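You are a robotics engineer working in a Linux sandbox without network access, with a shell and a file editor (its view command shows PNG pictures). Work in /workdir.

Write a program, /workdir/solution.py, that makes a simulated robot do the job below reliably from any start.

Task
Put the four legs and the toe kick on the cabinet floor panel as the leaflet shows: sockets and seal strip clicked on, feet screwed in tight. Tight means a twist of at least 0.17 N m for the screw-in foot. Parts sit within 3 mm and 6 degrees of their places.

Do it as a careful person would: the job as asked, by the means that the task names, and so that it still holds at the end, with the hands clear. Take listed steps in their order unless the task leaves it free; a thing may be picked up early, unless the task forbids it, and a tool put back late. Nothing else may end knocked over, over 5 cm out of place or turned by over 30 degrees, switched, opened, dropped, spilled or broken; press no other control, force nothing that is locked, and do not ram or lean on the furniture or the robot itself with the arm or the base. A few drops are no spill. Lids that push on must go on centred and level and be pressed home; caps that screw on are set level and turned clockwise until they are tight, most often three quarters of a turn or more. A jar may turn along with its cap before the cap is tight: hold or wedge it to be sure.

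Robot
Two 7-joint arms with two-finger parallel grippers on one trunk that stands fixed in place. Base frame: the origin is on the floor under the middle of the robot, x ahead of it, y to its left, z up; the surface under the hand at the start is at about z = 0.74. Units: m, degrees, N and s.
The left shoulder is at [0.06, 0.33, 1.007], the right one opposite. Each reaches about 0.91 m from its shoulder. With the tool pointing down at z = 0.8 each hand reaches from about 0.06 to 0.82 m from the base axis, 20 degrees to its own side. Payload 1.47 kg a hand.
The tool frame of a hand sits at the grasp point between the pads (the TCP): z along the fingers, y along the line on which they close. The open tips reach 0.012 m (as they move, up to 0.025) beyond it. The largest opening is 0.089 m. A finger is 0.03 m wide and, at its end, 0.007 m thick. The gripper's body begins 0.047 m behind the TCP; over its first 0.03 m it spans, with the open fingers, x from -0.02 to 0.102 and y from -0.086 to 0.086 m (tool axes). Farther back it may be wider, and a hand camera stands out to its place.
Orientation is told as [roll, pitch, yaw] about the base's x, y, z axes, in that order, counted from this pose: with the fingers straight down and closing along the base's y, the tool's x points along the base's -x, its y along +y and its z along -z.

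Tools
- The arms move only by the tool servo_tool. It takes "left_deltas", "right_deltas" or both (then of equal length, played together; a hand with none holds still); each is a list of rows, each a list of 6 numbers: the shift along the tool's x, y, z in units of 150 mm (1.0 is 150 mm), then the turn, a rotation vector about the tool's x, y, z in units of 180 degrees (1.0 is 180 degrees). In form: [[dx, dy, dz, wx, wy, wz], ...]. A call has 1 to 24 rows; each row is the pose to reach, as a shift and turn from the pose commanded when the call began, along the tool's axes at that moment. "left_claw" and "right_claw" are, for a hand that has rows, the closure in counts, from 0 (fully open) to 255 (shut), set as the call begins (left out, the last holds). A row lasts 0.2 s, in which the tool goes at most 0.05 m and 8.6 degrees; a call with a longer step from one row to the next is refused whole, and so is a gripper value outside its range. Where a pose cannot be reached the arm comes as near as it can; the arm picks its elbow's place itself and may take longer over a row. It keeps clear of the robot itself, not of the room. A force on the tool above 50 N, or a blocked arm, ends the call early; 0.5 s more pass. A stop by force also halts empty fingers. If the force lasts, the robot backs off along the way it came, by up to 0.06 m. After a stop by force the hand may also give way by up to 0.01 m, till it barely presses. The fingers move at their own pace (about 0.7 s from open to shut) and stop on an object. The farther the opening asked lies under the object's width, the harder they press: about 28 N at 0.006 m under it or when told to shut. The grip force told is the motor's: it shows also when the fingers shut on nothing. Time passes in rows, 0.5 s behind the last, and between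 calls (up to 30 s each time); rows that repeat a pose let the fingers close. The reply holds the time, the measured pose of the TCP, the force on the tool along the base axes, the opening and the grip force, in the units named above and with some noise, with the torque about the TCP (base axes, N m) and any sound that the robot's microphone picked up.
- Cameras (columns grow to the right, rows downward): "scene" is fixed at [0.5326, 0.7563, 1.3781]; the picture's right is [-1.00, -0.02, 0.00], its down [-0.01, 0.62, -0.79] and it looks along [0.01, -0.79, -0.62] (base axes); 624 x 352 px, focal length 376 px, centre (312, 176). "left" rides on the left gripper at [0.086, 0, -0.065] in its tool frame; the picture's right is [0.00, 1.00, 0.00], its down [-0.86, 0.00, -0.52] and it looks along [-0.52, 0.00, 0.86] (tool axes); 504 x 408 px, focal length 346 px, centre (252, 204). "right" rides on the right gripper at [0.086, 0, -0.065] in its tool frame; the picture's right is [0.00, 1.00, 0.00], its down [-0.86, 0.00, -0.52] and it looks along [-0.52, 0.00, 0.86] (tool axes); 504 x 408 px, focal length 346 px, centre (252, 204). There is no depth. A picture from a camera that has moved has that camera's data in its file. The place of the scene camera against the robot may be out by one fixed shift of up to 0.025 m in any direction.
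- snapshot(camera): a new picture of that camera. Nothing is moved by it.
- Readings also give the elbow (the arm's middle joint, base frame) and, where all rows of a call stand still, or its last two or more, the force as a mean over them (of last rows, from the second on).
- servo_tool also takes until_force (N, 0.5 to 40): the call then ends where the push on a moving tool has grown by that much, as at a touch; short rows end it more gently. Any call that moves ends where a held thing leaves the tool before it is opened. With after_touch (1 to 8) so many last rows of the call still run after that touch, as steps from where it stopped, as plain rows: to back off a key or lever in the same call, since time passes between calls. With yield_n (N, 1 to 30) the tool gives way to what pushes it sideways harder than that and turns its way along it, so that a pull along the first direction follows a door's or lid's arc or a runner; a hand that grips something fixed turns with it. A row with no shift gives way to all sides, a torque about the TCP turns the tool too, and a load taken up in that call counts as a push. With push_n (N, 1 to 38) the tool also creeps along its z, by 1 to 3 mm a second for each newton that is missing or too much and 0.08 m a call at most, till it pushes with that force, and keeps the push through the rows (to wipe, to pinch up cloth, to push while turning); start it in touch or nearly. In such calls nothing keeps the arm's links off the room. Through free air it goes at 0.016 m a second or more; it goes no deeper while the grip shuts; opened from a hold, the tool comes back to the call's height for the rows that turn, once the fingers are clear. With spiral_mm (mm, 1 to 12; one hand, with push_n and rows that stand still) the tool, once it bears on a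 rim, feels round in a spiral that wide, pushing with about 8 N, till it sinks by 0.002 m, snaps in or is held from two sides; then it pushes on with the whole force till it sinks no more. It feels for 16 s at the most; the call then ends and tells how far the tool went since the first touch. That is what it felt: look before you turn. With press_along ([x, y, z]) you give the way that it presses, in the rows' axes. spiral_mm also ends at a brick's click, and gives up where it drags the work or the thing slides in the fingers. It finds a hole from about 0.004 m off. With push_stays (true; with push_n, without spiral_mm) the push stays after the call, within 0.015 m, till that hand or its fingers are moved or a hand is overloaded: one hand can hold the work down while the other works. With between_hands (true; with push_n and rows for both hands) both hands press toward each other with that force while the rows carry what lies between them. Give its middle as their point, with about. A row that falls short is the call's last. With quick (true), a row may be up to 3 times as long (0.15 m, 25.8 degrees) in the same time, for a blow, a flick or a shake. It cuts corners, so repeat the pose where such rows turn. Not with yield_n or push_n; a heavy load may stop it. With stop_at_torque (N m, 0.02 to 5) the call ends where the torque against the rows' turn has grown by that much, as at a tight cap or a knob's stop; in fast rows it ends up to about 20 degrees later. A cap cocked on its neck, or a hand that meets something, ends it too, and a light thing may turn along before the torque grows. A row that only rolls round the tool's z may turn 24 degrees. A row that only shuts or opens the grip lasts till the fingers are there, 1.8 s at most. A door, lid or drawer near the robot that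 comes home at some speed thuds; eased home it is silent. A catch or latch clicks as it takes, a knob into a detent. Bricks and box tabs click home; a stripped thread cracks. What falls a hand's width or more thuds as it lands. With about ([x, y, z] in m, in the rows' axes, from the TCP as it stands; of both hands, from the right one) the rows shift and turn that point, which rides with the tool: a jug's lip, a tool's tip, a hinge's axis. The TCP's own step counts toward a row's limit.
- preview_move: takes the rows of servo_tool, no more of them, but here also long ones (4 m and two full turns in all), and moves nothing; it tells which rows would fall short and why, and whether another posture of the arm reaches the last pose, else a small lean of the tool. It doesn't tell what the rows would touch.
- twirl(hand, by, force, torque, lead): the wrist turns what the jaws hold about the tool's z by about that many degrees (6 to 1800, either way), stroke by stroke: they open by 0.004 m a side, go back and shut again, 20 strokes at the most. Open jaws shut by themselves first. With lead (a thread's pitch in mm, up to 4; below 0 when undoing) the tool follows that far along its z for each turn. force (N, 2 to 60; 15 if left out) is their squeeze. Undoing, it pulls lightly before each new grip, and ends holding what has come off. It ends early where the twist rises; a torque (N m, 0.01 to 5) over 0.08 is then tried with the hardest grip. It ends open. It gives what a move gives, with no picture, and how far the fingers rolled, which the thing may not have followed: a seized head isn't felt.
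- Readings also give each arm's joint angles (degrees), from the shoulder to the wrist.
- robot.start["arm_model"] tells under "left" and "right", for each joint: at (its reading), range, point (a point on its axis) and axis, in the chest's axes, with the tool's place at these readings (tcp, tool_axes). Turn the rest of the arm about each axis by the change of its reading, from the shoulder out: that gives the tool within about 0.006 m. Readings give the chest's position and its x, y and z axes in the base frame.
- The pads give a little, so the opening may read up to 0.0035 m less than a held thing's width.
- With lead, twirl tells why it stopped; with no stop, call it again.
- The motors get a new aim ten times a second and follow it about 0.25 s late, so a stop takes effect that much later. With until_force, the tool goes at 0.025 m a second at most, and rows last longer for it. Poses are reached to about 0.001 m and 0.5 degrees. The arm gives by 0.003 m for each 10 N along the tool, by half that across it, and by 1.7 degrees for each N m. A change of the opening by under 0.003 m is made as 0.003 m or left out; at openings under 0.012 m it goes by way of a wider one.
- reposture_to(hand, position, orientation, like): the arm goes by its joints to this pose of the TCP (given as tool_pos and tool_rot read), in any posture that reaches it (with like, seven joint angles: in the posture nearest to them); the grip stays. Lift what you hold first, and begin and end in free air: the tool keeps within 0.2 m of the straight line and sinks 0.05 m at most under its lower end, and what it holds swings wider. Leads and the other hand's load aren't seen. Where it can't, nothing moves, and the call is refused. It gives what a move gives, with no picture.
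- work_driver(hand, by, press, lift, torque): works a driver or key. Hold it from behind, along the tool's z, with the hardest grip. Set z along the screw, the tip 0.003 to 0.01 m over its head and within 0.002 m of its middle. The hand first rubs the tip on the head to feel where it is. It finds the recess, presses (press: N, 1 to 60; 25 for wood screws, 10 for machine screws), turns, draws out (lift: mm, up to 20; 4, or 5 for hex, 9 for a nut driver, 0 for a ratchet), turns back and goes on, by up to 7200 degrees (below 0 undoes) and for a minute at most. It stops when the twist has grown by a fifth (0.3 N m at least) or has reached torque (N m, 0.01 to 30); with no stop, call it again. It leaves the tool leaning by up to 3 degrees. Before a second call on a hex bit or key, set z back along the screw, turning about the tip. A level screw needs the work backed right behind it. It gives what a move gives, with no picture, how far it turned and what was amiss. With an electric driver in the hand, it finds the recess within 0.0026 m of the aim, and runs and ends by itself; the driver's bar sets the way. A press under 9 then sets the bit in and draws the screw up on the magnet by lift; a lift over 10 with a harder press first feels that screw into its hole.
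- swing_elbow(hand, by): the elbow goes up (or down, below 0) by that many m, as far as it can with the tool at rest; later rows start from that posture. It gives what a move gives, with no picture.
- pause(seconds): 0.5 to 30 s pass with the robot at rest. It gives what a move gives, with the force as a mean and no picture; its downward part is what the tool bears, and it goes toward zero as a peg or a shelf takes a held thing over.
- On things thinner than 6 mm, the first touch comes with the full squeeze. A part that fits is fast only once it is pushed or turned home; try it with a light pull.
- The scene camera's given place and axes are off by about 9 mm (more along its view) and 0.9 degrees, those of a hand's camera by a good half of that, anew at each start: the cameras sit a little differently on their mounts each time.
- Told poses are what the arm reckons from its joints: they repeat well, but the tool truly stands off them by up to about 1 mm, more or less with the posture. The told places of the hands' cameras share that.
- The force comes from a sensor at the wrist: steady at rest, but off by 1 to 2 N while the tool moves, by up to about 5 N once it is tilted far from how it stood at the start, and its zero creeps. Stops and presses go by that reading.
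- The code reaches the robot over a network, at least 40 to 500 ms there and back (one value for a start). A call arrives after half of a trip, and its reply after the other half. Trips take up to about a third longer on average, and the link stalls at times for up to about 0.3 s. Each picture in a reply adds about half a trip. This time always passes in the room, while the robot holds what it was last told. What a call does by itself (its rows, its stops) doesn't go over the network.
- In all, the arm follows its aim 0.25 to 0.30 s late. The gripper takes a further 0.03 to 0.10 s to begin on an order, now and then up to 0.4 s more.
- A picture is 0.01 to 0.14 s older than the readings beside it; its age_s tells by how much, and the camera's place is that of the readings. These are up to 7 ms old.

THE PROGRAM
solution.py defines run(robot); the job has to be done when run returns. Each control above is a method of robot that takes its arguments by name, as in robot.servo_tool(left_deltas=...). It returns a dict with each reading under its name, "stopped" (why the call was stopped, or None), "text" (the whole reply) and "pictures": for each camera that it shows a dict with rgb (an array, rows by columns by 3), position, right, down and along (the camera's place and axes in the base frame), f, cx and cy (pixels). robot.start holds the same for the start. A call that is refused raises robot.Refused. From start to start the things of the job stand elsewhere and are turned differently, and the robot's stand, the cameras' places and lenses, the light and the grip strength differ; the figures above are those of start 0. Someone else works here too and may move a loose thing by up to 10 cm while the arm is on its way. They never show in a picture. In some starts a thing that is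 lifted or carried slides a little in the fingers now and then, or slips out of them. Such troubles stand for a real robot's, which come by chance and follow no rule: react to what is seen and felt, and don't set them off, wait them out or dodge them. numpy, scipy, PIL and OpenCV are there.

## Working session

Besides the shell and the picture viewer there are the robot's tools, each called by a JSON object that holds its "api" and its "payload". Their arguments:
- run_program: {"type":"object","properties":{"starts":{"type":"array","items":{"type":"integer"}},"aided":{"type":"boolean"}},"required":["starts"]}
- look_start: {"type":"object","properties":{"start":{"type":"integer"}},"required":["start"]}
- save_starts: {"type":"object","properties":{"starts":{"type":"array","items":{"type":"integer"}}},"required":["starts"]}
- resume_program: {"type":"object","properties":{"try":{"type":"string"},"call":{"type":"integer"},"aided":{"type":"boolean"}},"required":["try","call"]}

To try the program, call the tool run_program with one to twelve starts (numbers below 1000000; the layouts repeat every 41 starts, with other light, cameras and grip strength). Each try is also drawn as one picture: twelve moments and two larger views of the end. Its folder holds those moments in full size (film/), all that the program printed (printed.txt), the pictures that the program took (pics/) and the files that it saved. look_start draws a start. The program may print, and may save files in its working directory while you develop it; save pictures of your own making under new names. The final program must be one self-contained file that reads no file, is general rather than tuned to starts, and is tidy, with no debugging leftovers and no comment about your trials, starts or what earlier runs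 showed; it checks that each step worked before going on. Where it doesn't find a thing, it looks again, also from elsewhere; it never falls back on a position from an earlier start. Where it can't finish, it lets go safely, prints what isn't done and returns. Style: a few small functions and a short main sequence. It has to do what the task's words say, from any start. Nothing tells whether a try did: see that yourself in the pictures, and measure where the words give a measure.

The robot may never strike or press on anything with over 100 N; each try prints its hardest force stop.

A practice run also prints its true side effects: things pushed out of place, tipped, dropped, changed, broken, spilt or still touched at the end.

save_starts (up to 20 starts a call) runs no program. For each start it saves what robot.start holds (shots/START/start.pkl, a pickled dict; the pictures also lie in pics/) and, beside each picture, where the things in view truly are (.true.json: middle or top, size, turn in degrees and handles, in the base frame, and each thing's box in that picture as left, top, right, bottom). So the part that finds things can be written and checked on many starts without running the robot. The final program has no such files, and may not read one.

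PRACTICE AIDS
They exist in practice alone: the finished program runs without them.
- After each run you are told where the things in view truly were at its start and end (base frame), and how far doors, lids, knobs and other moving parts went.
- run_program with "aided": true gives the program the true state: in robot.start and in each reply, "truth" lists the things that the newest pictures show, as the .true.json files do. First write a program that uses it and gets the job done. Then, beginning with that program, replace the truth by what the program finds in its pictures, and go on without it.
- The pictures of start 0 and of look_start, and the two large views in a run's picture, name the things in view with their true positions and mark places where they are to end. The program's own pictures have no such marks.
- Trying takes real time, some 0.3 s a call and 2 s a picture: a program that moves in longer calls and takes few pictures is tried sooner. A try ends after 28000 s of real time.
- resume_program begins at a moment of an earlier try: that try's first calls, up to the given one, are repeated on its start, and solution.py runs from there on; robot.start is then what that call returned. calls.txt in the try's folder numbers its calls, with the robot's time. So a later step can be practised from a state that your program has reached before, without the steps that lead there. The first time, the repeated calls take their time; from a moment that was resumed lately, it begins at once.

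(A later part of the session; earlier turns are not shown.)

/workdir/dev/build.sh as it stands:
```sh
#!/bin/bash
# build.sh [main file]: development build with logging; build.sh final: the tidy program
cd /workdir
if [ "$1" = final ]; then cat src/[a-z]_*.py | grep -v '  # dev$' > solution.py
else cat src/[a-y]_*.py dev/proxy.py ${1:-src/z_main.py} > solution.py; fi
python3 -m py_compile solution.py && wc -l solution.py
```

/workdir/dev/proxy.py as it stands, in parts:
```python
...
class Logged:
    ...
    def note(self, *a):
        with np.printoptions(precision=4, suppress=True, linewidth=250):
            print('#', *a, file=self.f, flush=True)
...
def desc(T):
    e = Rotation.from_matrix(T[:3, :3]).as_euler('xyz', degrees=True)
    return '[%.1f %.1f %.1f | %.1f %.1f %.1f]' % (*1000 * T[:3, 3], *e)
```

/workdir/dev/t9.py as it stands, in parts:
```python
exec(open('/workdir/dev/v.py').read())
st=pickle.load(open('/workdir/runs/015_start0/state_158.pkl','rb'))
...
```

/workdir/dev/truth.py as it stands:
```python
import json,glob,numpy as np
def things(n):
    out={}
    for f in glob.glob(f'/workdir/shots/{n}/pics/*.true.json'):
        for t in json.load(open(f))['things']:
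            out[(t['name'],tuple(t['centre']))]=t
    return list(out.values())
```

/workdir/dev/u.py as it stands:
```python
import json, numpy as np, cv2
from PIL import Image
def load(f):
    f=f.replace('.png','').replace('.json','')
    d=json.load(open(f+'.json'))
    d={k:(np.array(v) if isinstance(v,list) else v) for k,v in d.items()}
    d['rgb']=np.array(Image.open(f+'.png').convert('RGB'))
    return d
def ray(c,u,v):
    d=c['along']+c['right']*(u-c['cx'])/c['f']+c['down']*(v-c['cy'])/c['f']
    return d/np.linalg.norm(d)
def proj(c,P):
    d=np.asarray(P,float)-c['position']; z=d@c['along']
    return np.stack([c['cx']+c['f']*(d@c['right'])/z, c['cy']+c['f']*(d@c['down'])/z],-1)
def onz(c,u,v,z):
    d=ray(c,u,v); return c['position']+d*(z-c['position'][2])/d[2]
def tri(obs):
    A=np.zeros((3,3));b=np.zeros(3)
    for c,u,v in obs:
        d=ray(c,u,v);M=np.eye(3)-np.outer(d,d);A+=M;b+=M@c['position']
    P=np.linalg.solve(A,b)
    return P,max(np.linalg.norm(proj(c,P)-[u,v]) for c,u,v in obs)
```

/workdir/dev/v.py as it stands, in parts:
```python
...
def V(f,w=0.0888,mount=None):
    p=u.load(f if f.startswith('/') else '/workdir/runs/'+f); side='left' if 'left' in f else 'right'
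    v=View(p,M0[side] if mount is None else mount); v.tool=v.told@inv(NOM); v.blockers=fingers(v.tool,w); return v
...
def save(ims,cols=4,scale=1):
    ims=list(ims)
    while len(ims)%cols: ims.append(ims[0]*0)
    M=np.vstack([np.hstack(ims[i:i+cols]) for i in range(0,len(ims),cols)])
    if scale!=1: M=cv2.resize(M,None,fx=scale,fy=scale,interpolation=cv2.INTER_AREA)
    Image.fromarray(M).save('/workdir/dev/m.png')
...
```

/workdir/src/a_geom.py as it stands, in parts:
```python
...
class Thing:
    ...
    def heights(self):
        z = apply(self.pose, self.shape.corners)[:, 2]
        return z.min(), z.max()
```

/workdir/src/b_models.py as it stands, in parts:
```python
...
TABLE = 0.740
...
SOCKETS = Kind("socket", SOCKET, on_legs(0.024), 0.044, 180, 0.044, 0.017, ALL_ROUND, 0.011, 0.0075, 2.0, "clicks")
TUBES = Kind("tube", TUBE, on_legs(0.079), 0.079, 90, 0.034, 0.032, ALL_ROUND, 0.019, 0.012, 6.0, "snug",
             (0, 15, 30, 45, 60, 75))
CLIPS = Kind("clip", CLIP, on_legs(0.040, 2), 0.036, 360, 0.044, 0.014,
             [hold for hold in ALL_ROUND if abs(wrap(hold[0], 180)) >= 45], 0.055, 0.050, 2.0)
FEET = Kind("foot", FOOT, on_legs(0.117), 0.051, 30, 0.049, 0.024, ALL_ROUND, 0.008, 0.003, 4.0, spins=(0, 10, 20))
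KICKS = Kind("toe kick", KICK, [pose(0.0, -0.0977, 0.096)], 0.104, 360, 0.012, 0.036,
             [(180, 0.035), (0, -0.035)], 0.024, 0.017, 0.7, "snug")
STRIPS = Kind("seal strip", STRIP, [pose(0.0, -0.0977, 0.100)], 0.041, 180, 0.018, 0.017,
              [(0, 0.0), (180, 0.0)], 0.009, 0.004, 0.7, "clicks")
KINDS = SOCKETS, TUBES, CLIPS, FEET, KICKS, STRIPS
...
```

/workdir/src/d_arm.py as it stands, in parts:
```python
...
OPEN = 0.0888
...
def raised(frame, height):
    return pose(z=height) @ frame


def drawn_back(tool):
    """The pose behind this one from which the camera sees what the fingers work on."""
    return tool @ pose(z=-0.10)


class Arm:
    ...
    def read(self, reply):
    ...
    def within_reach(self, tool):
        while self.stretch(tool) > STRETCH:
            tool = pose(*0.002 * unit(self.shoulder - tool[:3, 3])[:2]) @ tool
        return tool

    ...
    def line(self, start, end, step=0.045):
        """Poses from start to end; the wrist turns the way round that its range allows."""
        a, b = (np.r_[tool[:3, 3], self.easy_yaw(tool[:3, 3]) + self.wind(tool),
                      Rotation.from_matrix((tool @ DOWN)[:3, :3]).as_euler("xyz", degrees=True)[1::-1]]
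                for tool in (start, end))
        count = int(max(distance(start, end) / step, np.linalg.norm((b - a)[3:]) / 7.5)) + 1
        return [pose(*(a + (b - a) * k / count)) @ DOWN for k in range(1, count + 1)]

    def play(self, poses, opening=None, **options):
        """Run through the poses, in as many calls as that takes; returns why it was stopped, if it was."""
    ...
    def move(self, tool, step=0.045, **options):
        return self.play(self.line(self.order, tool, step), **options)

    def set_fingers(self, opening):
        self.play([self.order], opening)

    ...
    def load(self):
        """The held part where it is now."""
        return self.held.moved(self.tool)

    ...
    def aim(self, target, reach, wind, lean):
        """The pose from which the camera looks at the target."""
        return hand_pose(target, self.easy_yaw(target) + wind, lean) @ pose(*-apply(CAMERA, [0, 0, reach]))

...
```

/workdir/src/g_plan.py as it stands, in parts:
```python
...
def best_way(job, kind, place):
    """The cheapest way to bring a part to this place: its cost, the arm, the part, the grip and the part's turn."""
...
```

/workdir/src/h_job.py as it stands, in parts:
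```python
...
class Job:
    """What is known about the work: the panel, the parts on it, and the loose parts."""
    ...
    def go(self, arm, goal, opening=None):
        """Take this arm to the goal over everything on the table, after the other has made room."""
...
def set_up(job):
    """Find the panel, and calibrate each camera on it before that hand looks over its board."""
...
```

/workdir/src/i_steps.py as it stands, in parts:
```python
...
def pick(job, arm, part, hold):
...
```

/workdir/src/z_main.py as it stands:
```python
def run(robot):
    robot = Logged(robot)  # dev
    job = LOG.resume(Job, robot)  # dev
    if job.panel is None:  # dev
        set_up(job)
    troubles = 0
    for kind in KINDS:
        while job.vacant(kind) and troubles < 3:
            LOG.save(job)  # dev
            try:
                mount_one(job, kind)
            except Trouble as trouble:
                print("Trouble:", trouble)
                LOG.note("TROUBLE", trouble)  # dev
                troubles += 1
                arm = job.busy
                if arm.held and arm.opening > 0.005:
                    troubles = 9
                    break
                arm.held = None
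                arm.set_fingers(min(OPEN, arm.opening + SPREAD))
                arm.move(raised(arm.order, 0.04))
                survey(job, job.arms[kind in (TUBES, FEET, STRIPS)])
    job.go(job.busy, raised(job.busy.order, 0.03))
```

View /workdir/dev/m.png

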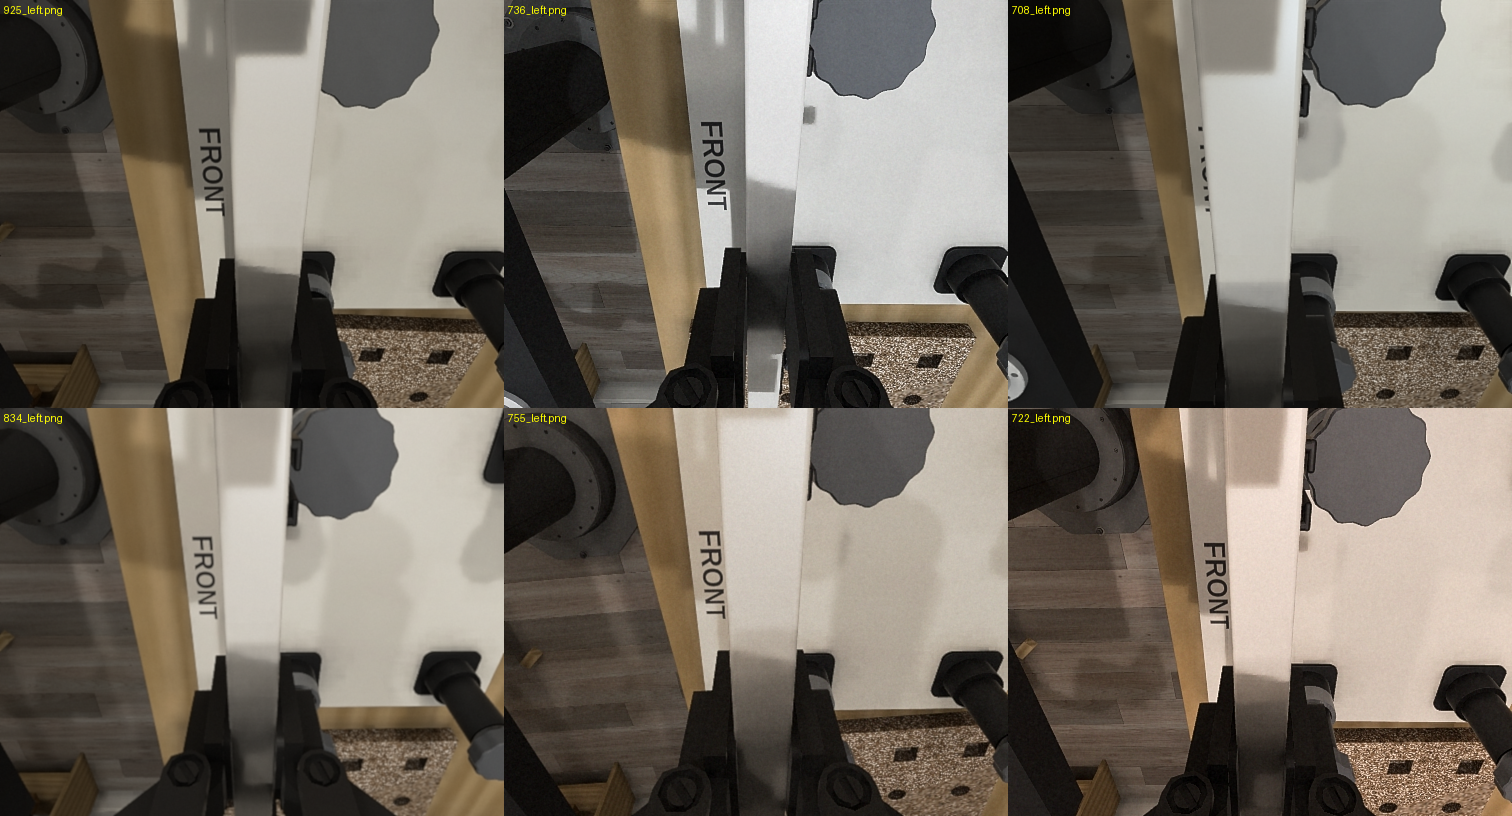

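```bash
cd /workdir; for s in 1 2 4 7 8 10 12 13 15 16 22; do echo "== $s"; awk '/===== toe/{f=1} /===== seal/{f=0} f&&/^#/' runs/019_start$s/log.txt | grep -v "STATE\|=====" | cut -c3-110 | awk '{printf "%s ; ", $0} END{print ""}' | sed 's/toe kick//g' | cut -c1-900; done
```

```text
== 1
loose  [-1.8 -0.1 0.1 | 0.0 0.0 0.2] 0.75 ; held  in tool [-35.2 -0.2 -11.7 | 0.0 1.4 0.3] moved [0.0 -0.2 0.8 | -0.0 1.3 -0.2] 0.71 ; panel [636.1 -0.6 759.4 | 0.1 -0.1 -89.7] 0.77 ; off [-0.0 -0.5 14.3 | 0.1 -0.1 -0.0] ; off [-1.0 -1.8 0.8 | 1.4 -1.3 -0.2] F 31 ; panel [636.1 -0.6 759.7 | 0.1 -0.0 -89.7] 0.68 ; check  [0.2 0.0 0.7 | -0.2 -0.1 0.0] 0.8 ; 
== 2
loose  [-1.6 -0.1 0.2 | 0.0 0.0 0.2] 0.67 ; held-wide 0.52 0.83 [0.7 -0.3 -20.7 | -0.6 3.4 0.1] ; held  in tool [-36.2 -0.0 13.6 | 0.6 3.1 -0.1] moved [0.9 -0.0 -24.4 | -0.6 2.8 -0.1] 0.83 ; panel [538.5 66.5 759.3 | -0.0 0.0 -88.9] 0.76 ; off [-0.1 0.1 13.7 | -0.1 0.1 0.2] ; off [0.2 0.0 1.7 | 1.4 -1.0 0.4] F 30 ; panel [538.6 66.1 758.8 | -0.1 0.0 -88.8] 0.72 ; check  [-0.2 0.2 0.3 | -0.1 0.1 0.2] 0.84 ; 
== 4
loose  [0.1 -0.1 0.3 | 0.0 -0.0 0.3] 0.64 ; held  in tool [-34.9 0.4 -12.5 | -0.5 0.3 -0.2] moved [-0.1 0.4 1.5 | 0.2 0.5 0.1] 0.71 ; panel [509.7 -59.5 758.6 | -0.0 0.0 -90.4] 0.74 ; off [-0.2 0.6 14.0 | -0.2 0.3 0.3] ; off [-0.0 -0.2 2.1 | 0.1 0.1 0.3] F 13 ; panel [509.6 -59.5 758.3 | 0.0 0.0 -90.3] 0.65 ; check  [-0.2 -0.5 0.7 | 0.3 -0.0 0.3] 0.8 ; 
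== 7
loose  [-1.2 -1.1 0.2 | 0.0 0.0 0.3] 0.59 ; held-wide 0.57 0.74 [-1.1 0.1 2.6 | -0.1 -1.2 0.0] ; held  in tool [-34.0 -0.7 -14.6 | 0.3 -0.5 -0.1] moved [-0.7 -0.7 3.8 | -0.2 -0.9 -0.1] 0.74 ; panel [635.0 7.8 759.1 | 0.0 0.0 -89.6] 0.64 ; off [-0.3 -0.1 27.8 | -0.0 -0.7 0.1] ; off [-1.1 -0.5 25.1 | -0.0 -0.7 -0.0] ; off [-1.2 -1.6 22.5 | 0.1 -0.6 0.5] ; off [-1.7 -2.8 19.1 | 0.1 0.1 -0.8] ; off [0.2 -0.1 22.0 | -0.0 -0.4 -0.1] ; off [-0.6 -0.9 19.5 | 0.1 -0.7 -0.1] ; off [-1.1 -1.1 16.3 | 0.2 -0.5 0.3] ; off [0.2 -4.4 0.5 | 2.2 -1.1 0.1] F 31 ; wide 0.35 0.34 ; panel [634.7 6.7 758.2 | 0.1 -0.1 -89.5] 0.35 ; TROUBLE the panel is not where it was ; candidate socket [581.4 110.3 783.2 | -0.0 0.0 -90.8] 0.41 0.58 ; candidate socket [737.1 111.7 783.8 | 0.0 -0.0 -90.0] 0.33 0.62 ; candidate socket [737.2 132.4 783.5 | 0.0 -0.0 -90.7] 0.2 0.29 ; candidate socket [747.3 236.2 782.9 | -0.0 0.0 
== 8
loose  [2.4 -0.9 0.9 | 0.0 -0.0 0.3] 0.73 ; held  in tool [-35.1 -1.6 -11.4 | 0.1 -0.2 1.0] moved [-0.1 -1.6 0.9 | 0.0 -0.4 -0.5] 0.88 ; panel [613.4 -0.3 758.8 | 0.0 0.0 -95.8] 0.65 ; off [-0.7 -0.6 25.7 | -0.0 -0.2 0.0] ; off [-1.0 -1.7 25.1 | 0.3 -0.4 0.0] ; off [-0.6 -2.1 24.8 | 0.3 -0.4 0.2] ; off [-1.0 -3.4 23.8 | 0.3 -0.1 -0.1] ; off [0.2 -0.3 25.5 | -0.2 -0.2 -0.1] ; off [0.2 -0.6 25.3 | -0.1 -0.3 0.0] ; off [-0.2 -1.0 24.9 | 0.0 -0.6 0.4] ; off [-1.0 -3.3 20.6 | 0.1 -0.1 -0.5] ; off [0.5 -0.4 26.4 | -0.0 0.1 0.0] ; off [0.3 -1.8 24.9 | 0.1 0.3 0.1] ; off [-0.0 -2.0 24.9 | 0.1 0.3 0.1] ; off [0.0 -3.1 24.2 | 0.4 0.7 -0.3] ; off [0.3 -0.5 26.5 | -0.0 -0.2 0.1] ; off [0.8 -1.4 25.3 | -0.1 0.0 0.2] ; off [0.4 -2.2 25.1 | 0.3 -0.1 0.4] ; off [-0.2 -2.8 25.1 | 0.2 -0.1 0.1] ; off [0.4 -0.5 24.9 | 0.2 -0.1 0.0] ; off [0.5 -1.0 24.9 | 0.5 -0.1 0.0] ; off [0.6 -0.7 24.8 | 0.1 -0.2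 0.3] ;
== 10
loose  [-0.2 -0.7 0.4 | 0.0 -0.0 0.2] 0.71 ; held-wide 0.59 0.8 [-3.6 0.2 10.9 | 0.3 -7.7 0.2] ; held  in tool [-32.6 -0.4 -20.6 | -0.0 -6.2 -0.3] moved [-2.9 -0.4 10.0 | 0.0 -5.9 0.2] 0.8 ; panel [559.7 -51.3 758.4 | 0.0 -0.0 -91.2] 0.74 ; off [1.4 -0.9 25.9 | 0.3 0.5 -0.1] ; off [1.3 -0.8 25.7 | 0.3 0.5 -0.1] ; off [1.2 -0.8 25.8 | 0.2 0.3 0.2] ; off [1.4 -0.3 26.0 | -0.1 0.3 0.1] ; off [0.5 -0.6 25.2 | 0.2 0.0 0.1] ; off [-0.8 -0.4 23.0 | 0.2 -0.8 0.2] ; off [-1.7 -1.1 18.3 | 0.1 -0.9 0.6] ; off [-2.5 -1.4 15.1 | 0.3 -0.4 -0.2] ; off [-1.0 -2.6 1.2 | 1.4 -0.8 -0.3] F 31 ; panel [559.5 -51.0 758.5 | 0.1 -0.0 -91.3] 0.62 ; check  [-0.2 -0.6 0.5 | 0.3 -0.0 -0.3] 0.75 ; 
== 12
loose  [-0.1 -0.4 0.4 | 0.0 -0.0 0.1] 0.75 ; held  in tool [-35.3 -1.0 -10.2 | 0.2 1.3 0.1] moved [0.3 -1.0 -1.8 | 0.0 1.5 0.1] 0.7 ; panel [505.2 43.5 759.4 | -0.0 0.0 -90.6] 0.8 ; off [-0.3 0.1 13.7 | -0.3 -0.3 0.3] ; off [-0.4 -0.6 1.7 | 0.0 -0.0 0.2] F 12 ; panel [505.2 44.1 759.5 | -0.0 0.0 -90.6] 0.68 ; check  [-0.7 -0.7 0.3 | 0.1 0.0 0.5] 0.67 ; 
== 13
loose  [-0.7 0.3 0.3 | 0.0 -0.0 0.2] 0.64 ; held  in tool [-35.5 0.2 -12.2 | -0.1 1.4 0.4] moved [0.0 0.2 1.5 | 0.1 1.3 -0.5] 0.64 ; panel [611.2 116.9 758.7 | 0.0 -0.1 -96.7] 0.67 ; off [-0.2 -0.1 13.8 | -0.0 0.2 0.2] ; off [0.1 -0.3 2.6 | 0.4 0.3 0.2] F 14 ; wide 0.54 0.54 ; panel [611.2 117.4 759.4 | 0.0 -0.1 -96.5] 0.54 ; check  [-0.1 -0.1 0.4 | 0.1 -0.0 0.5] 0.8 ; 
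== 15
loose  [-0.6 -0.1 0.2 | 0.0 0.0 0.3] 0.6 ; held  in tool [-36.6 -0.1 -13.1 | 0.1 0.8 0.1] moved [1.6 -0.2 2.4 | -0.1 0.8 -0.6] 0.64 ; panel [512.8 -40.3 758.7 | 0.0 -0.0 -84.0] 0.65 ; off [-0.0 0.1 24.9 | -0.0 -0.3 0.1] ; off [-0.6 -0.2 21.3 | 0.0 -0.5 0.1] ; off [-2.1 -1.8 19.3 | 0.2 -0.4 0.4] ; off [-2.6 -2.2 14.9 | 0.1 0.2 -1.0] ; off [-2.5 -1.8 1.7 | 0.2 -0.0 -0.9] F 13 ; wide 0.54 0.54 ; panel [512.5 -40.6 758.3 | 0.1 -0.0 -84.2] 0.54 ; check  [-1.8 -0.4 0.1 | 0.1 0.1 -0.2] 0.62 ; 
== 16
loose  [0.1 -0.3 0.3 | 0.0 -0.0 0.2] 0.57 ; held  in tool [-35.0 -0.5 -13.0 | -0.0 0.3 0.2] moved [0.0 -0.5 1.4 | -0.0 0.8 -0.4] 0.72 ; panel [561.3 111.3 758.6 | 0.1 -0.1 -0.0] 0.71 ; off [0.5 0.5 14.1 | 0.0 0.2 0.1] ; off [-0.4 0.3 1.8 | -0.3 -0.3 0.2] F 10 ; panel [561.4 111.6 758.7 | -0.1 0.0 -0.1] 0.61 ; check  [-0.2 0.1 0.6 | 0.2 -0.0 0.2] 0.71 ; 
== 22
loose  [-1.1 -0.4 0.4 | 0.0 -0.0 0.2] 0.73 ; held  in tool [-36.6 -0.9 -14.3 | 0.4 0.4 -0.1] moved [1.7 -0.9 2.8 | -0.2 0.6 -0.1] 0.71 ; panel [604.6 98.0 758.5 | 0.0 -0.1 178.4] 0.74 ; off [-0.2 0.2 13.4 | -0.0 -0.1 0.2] ; off [-0.4 0.3 2.9 | 0.2 0.5 0.1] F 20 ; panel [604.2 97.9 758.6 | -0.0 -0.0 178.4] 0.71 ; check  [-0.7 0.1 0.5 | 0.1 0.1 0.2] 0.7 ; 
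```

```bash
cd /workdir; for s in 1 2 4 7 8 10 12 13 15 16 22; do echo "== $s $(grep "# check clip" runs/019_start$s/log.txt | cut -c13- | tr '\n' ' ') HELD $(grep "# held clip" runs/019_start$s/log.txt | sed 's/.*moved//' | tr '\n' ' ')"; done; python3 - <<'E'
import sys; sys.path.insert(0,'dev')
import truth
for t in truth.things(0): 
    if t['name'] in ('toe kick','seal strip','toe kick clip') or 'tray' in t['name'] or 'board' in t['name']: print(t)
print(set(t['name'] for t in truth.things(0)))
import pickle
s=pickle.load(open('shots/0/start.pkl','rb'))
print(s['arm_model']['left'])
E
```

```text
== 1  [-0.3 -0.3 -0.0 | 0.1 -0.0 -2.1] 0.73  [-0.2 -0.3 0.0 | 0.0 0.0 -1.5] 0.69  HELD  [0.5 -0.5 0.1 | 0.0 -0.0 1.2] 0.54  [0.3 -0.5 0.5 | 0.0 -0.0 1.4] 0.5 
== 2  [-0.2 -0.2 0.0 | 0.0 -0.0 -1.9] 0.83  [0.2 -0.2 0.0 | 0.0 0.0 -2.0] 0.78  HELD  [-0.2 -0.7 1.8 | 1.4 -1.4 1.7] 0.57  [0.4 0.1 0.8 | -0.1 0.1 1.5] 0.5 
== 4  [-0.7 0.0 0.0 | 0.0 0.0 1.7] 0.85  [-0.1 -0.3 0.0 | 0.0 -0.0 -1.9] 0.73  HELD  [0.5 0.4 -0.1 | -0.8 -0.7 -0.7] 0.52  [0.4 -0.8 0.4 | -0.1 0.1 1.1] 0.58 
== 7  [-0.4 -0.2 0.0 | 0.0 -0.0 -1.8] 0.72  [0.3 0.0 -0.0 | 0.0 -0.0 -2.0] 0.73  HELD  [-0.5 0.1 0.7 | -0.1 0.1 1.3] 0.61  [-0.7 0.4 0.1 | -0.6 0.7 1.5] 0.59 
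== 8  [-0.2 -0.3 -0.0 | 0.0 -0.0 -1.9] 0.72  [-0.0 -0.2 0.1 | -0.0 0.0 -2.0] 0.71  HELD  [-0.1 0.1 -1.3 | -0.3 0.3 1.3] 0.56  [-0.1 0.4 -1.3 | -0.7 0.6 1.2] 0.57 
== 10  [-0.3 -0.5 0.0 | 0.0 -0.0 -2.2] 0.86  [0.1 -0.2 0.0 | -0.0 -0.0 -1.7] 0.78  HELD  [0.3 -0.0 -0.1 | 0.0 0.0 1.4] 0.58  [0.4 -0.4 -0.0 | -0.1 0.1 1.2] 0.52 
== 12  [-0.3 -0.1 0.1 | 0.0 0.0 2.0] 0.85  [-0.4 -0.3 0.0 | 0.0 -0.0 -2.0] 0.79  HELD  [-0.3 -0.6 -0.0 | -0.1 -0.0 -1.1] 0.62  [-0.1 -0.4 0.1 | -0.1 0.1 1.3] 0.62 
== 13  [-0.1 -0.2 0.1 | 0.0 -0.0 2.1] 0.75  [0.1 -0.1 0.0 | 0.0 -0.0 -1.8] 0.79  HELD  [-0.0 0.3 -0.2 | -0.9 -0.9 -1.2] 0.55  [0.2 0.1 -0.6 | -1.0 1.0 1.2] 0.62 
== 15  [-0.5 0.0 0.0 | 0.0 -0.0 -1.9] 0.78  [-0.3 0.1 0.1 | -0.0 -0.0 -1.9] 0.72  HELD  [0.0 0.9 -0.0 | 0.0 0.1 1.3] 0.52  [-0.6 0.2 -0.3 | -0.1 0.1 1.1] 0.53 
== 16  [-0.5 0.2 -0.1 | 0.1 -0.0 -0.7] 0.71  [-0.4 0.3 -0.2 | 0.0 -0.0 -1.0] 0.72  HELD  [0.1 0.2 -1.6 | 1.3 -1.2 1.4] 0.58  [-0.2 -1.1 0.1 | -0.1 0.0 0.8] 0.52 
== 22  [0.3 -0.2 0.0 | 0.0 0.0 2.4] 0.8  [0.8 -0.0 -0.1 | 0.0 0.0 -2.0] 0.73  HELD  [-0.4 -1.1 0.6 | -0.2 -0.2 -1.1] 0.64  [-1.0 0.1 -0.5 | -0.9 0.9 1.6] 0.63 
{'name': 'toe kick clip', 'centre': [0.663, 0.303, 0.768], 'size': [0.044, 0.056, 0.016], 'yaw': -94.0, 'tilt': 0, 'foot_top_z': [0.76, 0.776], 'box': [343, 247, 379, 287]}
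{'name': 'toe kick clip', 'centre': [0.657, 0.214, 0.768], 'size': [0.044, 0.056, 0.016], 'yaw': -94.0, 'tilt': 0, 'foot_top_z': [0.76, 0.776], 'box': [277, 243, 311, 284]}
{'name': 'toe kick', 'centre': [0.58, 0.387, 0.796], 'size': [0.3, 0.022, 0.096], 'yaw': 176.0, 'tilt': 0, 'foot_top_z': [0.748, 0.844], 'box': [402, 85, 504, 330]}
{'cabinet floor panel', 'toe kick', 'leg socket', 'leg tube', 'screw-in foot', 'toe kick clip'}
{'at': [40.17, -12.45, -13.36, 114.14, -2.98, 78.05, -152.22], 'range': [[-175.0, 175.0], [-116.0, 118.0], [-175.0, 175.0], [-3.0, 181.0], [-175.0, 175.0], [-95.0, 178.0], [-175.0, 175.0]], 'point': [[0.06, 0.33, 0.0], [0.06, 0.33, 0.0], [0.0117, 0.3707, 0.2861], [0.0577, 0.3478, 0.2971], [0.3703, 0.188, 0.3016], [0.3703, 0.188, 0.3016], [0.4376, 0.1528, 0.2045]], 'axis': [[0.0, 0.0, -1.0], [0.645, 0.7641, 0.0], [0.1647, -0.139, -0.9765], [0.4552, 0.889, -0.0498], [-0.8659, 0.455, 0.2081], [0.4654, 0.8851, 0.0011], [0.0005, -0.0015, 1.0]], 'slides': [False, False, False, False, False, False, False], 'tcp': [0.4375, 0.153, 0.0547], 'tool_axes': [[-1.0, -0.0009, 0.0005], [-0.0009, 1.0, 0.0015], [-0.0005, 0.0015, -1.0]]}
```

```bash
cd /workdir; cat > dev/t10.py <<'E'
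exec(open('/workdir/dev/v.py').read())
ims=[]
for f in ['019_start10/pics/722_left.png','019_start8/pics/755_left.png','019_start4/pics/708_left.png','019_start7/pics/834_left.png']:
    im=np.array(Image.open('/workdir/runs/'+f).convert('RGB')).astype(float)
    c=im[100:260,190:330]
    c=np.clip((c-120)*2,0,255).astype(np.uint8)
    ims.append(cv2.resize(c,None,fx=3,fy=3,interpolation=cv2.INTER_CUBIC))
    print(json.load(open('/workdir/runs/'+f.replace('.png','.json')))['f'], np.round(im[170:180,195:320].mean((0,2))).astype(int).tolist())
save(ims,4)
E
python3 dev/t10.py; d=runs/019_start10; ls $d/pics/*.png | sort -V | tail -8
```

```text
345.9 [133, 132, 132, 136, 121, 83, 69, 71, 93, 96, 97, 96, 96, 97, 98, 100, 97, 100, 98, 98, 91, 72, 82, 103, 136, 128, 142, 198, 209, 212, 214, 216, 216, 217, 216, 215, 214, 216, 217, 216, 215, 216, 215, 214, 214, 215, 215, 215, 215, 214, 215, 215, 213, 215, 215, 215, 214, 215, 214, 215, 214, 214, 214, 214, 213, 213, 215, 215, 215, 214, 215, 216, 215, 213, 214, 214, 213, 216, 215, 214, 215, 215, 214, 214, 215, 215, 214, 214, 215, 215, 211, 207, 189, 194, 201, 200, 199, 199, 201, 201, 201, 201, 201, 201, 201, 201, 199, 200, 201, 203, 202, 200, 201, 202, 202, 202, 202, 202, 203, 202, 201, 201, 202, 202, 202]
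345.9 [159, 160, 161, 163, 142, 113, 103, 110, 120, 123, 123, 125, 125, 123, 123, 123, 123, 122, 120, 118, 106, 92, 101, 132, 163, 160, 158, 177, 190, 194, 196, 198, 197, 196, 197, 196, 195, 196, 195, 195, 195, 195, 196, 194, 194, 195, 194, 196, 196, 197, 198, 196, 196, 194, 195, 195, 196, 196, 195, 195, 196, 196, 195, 195, 196, 195, 194, 195, 196, 195, 196, 194, 193, 194, 195, 194, 195, 194, 194, 193, 193, 194, 194, 194, 194, 193, 193, 195, 194, 195, 195, 193, 193, 194, 194, 195, 194, 194, 193, 190, 180, 165, 181, 185, 185, 184, 185, 184, 184, 183, 182, 183, 183, 183, 183, 183, 183, 184, 184, 185, 184, 185, 186, 186, 188]
345.9 [46, 31, 54, 111, 152, 166, 176, 183, 187, 189, 190, 191, 191, 192, 191, 191, 192, 192, 192, 192, 192, 192, 192, 192, 192, 192, 192, 192, 192, 192, 192, 192, 192, 192, 192, 192, 192, 192, 192, 192, 192, 192, 192, 192, 192, 193, 193, 192, 193, 193, 192, 193, 192, 192, 192, 192, 192, 193, 193, 193, 193, 193, 193, 193, 193, 193, 193, 193, 193, 193, 193, 193, 194, 193, 193, 194, 194, 194, 194, 193, 193, 193, 193, 193, 193, 194, 195, 193, 190, 187, 180, 165, 165, 167, 166, 165, 166, 166, 165, 165, 164, 164, 164, 163, 164, 164, 164, 164, 164, 164, 164, 165, 166, 167, 168, 168, 168, 169, 169, 170, 170, 171, 172, 173, 174]
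345.9 [156, 133, 100, 94, 110, 123, 127, 128, 129, 130, 130, 130, 129, 129, 127, 124, 111, 88, 81, 118, 152, 160, 159, 159, 159, 159, 157, 161, 179, 194, 200, 203, 203, 203, 203, 203, 203, 203, 203, 204, 204, 203, 203, 204, 204, 203, 204, 203, 203, 204, 203, 203, 204, 204, 203, 204, 204, 204, 204, 203, 203, 203, 203, 204, 204, 203, 204, 204, 204, 204, 204, 203, 203, 204, 205, 205, 204, 204, 204, 205, 205, 204, 205, 205, 204, 201, 192, 182, 181, 183, 183, 182, 182, 182, 182, 181, 180, 180, 180, 181, 181, 181, 181, 182, 183, 184, 186, 187, 187, 188, 188, 190, 191, 191, 192, 194, 195, 196, 197, 197, 198, 198, 198, 198, 198]
runs/019_start10/pics/658_right.png
runs/019_start10/pics/709_right.png
runs/019_start10/pics/714_left.png
runs/019_start10/pics/722_left.png
runs/019_start10/pics/756_left.png
runs/019_start10/pics/761_right.png
runs/019_start10/pics/769_right.png
runs/019_start10/pics/784_right.png
```

View /workdir/dev/m.png

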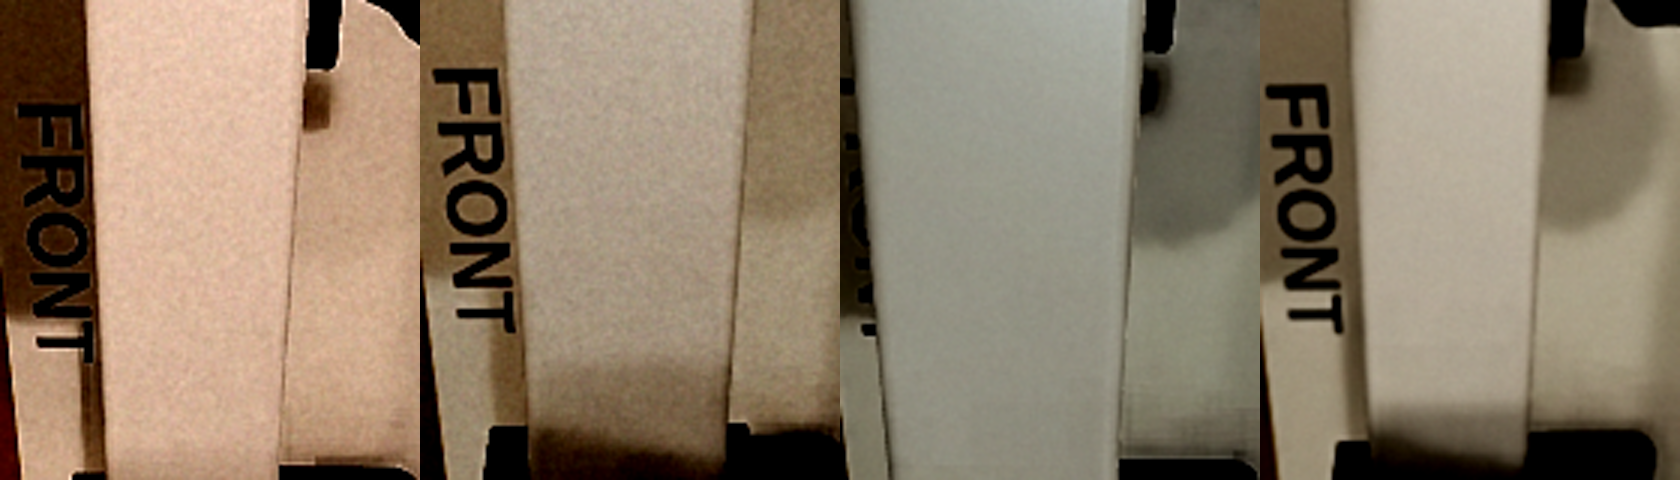

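```bash
cd /workdir; cp -r src dev/src_019; cat > dev/drop_main.py <<'E'
def run(robot):
    import pickle, random
    robot = Logged(robot)
    job = Job(robot)
    set_up(job)
    random.seed(int(job.panel[0, 3] * 1e5))
    pickle.dump(dict(mounts=[a.mount for a in job.arms], panel=job.panel, loose=[(KINDS.index(p.kind), p.pose) for p in job.loose]), open('setup.pkl', 'wb'))
    for kind in (KICKS, STRIPS, SOCKETS, TUBES, FEET, CLIPS):
        if kind is KICKS and random.random() < 0.6:
            continue
        try:
            way = best_way(job, kind, random.choice(kind.places))
            if way[0] == np.inf:
                continue
            _, arm, part, hold, place = way
            pick(job, arm, part, hold)
            hang = arm.tool[2, 3] - arm.load().heights()[0]
            height = TABLE + KICKS.stored + hang + 0.03
            goal = drawn_back(job.panel @ place @ hold)
            up = [raised(t, max(0, height - t[2, 3])) for t in (arm.order, goal)]
            arm.move(arm.within_reach(up[0]))
            path = [arm.within_reach(t) for t in arm.line(arm.order, up[1], 0.04)]
            k = random.randrange(1, len(path) + 1)
            arm.play(path[:k])
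            LOG.note('DROP', kind.name, desc(arm.load().pose))
            arm.held = None
            arm.play(path[k:] or path[-1:], OPEN)
        except Trouble as t:
            print(t)
            job.busy.held = None
            job.busy.set_fingers(OPEN)
            job.busy.move(raised(job.busy.order, 0.05))
    out = []
    for arm, y in ((job.arms[0], 0.31), (job.arms[0], 0.0), (job.arms[1], -0.31)):
        side = np.sign(arm.shoulder[1])
        middle = job.panel[:3, 3] + [-0.015, y, 0.0]
        for wind, lean in ((-70, 25), (0, 15), (70, 15)):
            job.go(arm, arm.aim(middle, 0.40, wind * side, lean), OPEN)
            robot.pause(seconds=0.5)
            r = robot.snapshot(camera=arm.side)
            out.append(dict(side=arm.side, picture=r['pictures'][arm.side], truth=r.get('truth'), tool=arm.tool, middle=middle))
    pickle.dump(out, open('views.pkl', 'wb'))
E
dev/build.sh dev/drop_main.py
```

```text
1135 solution.py
```

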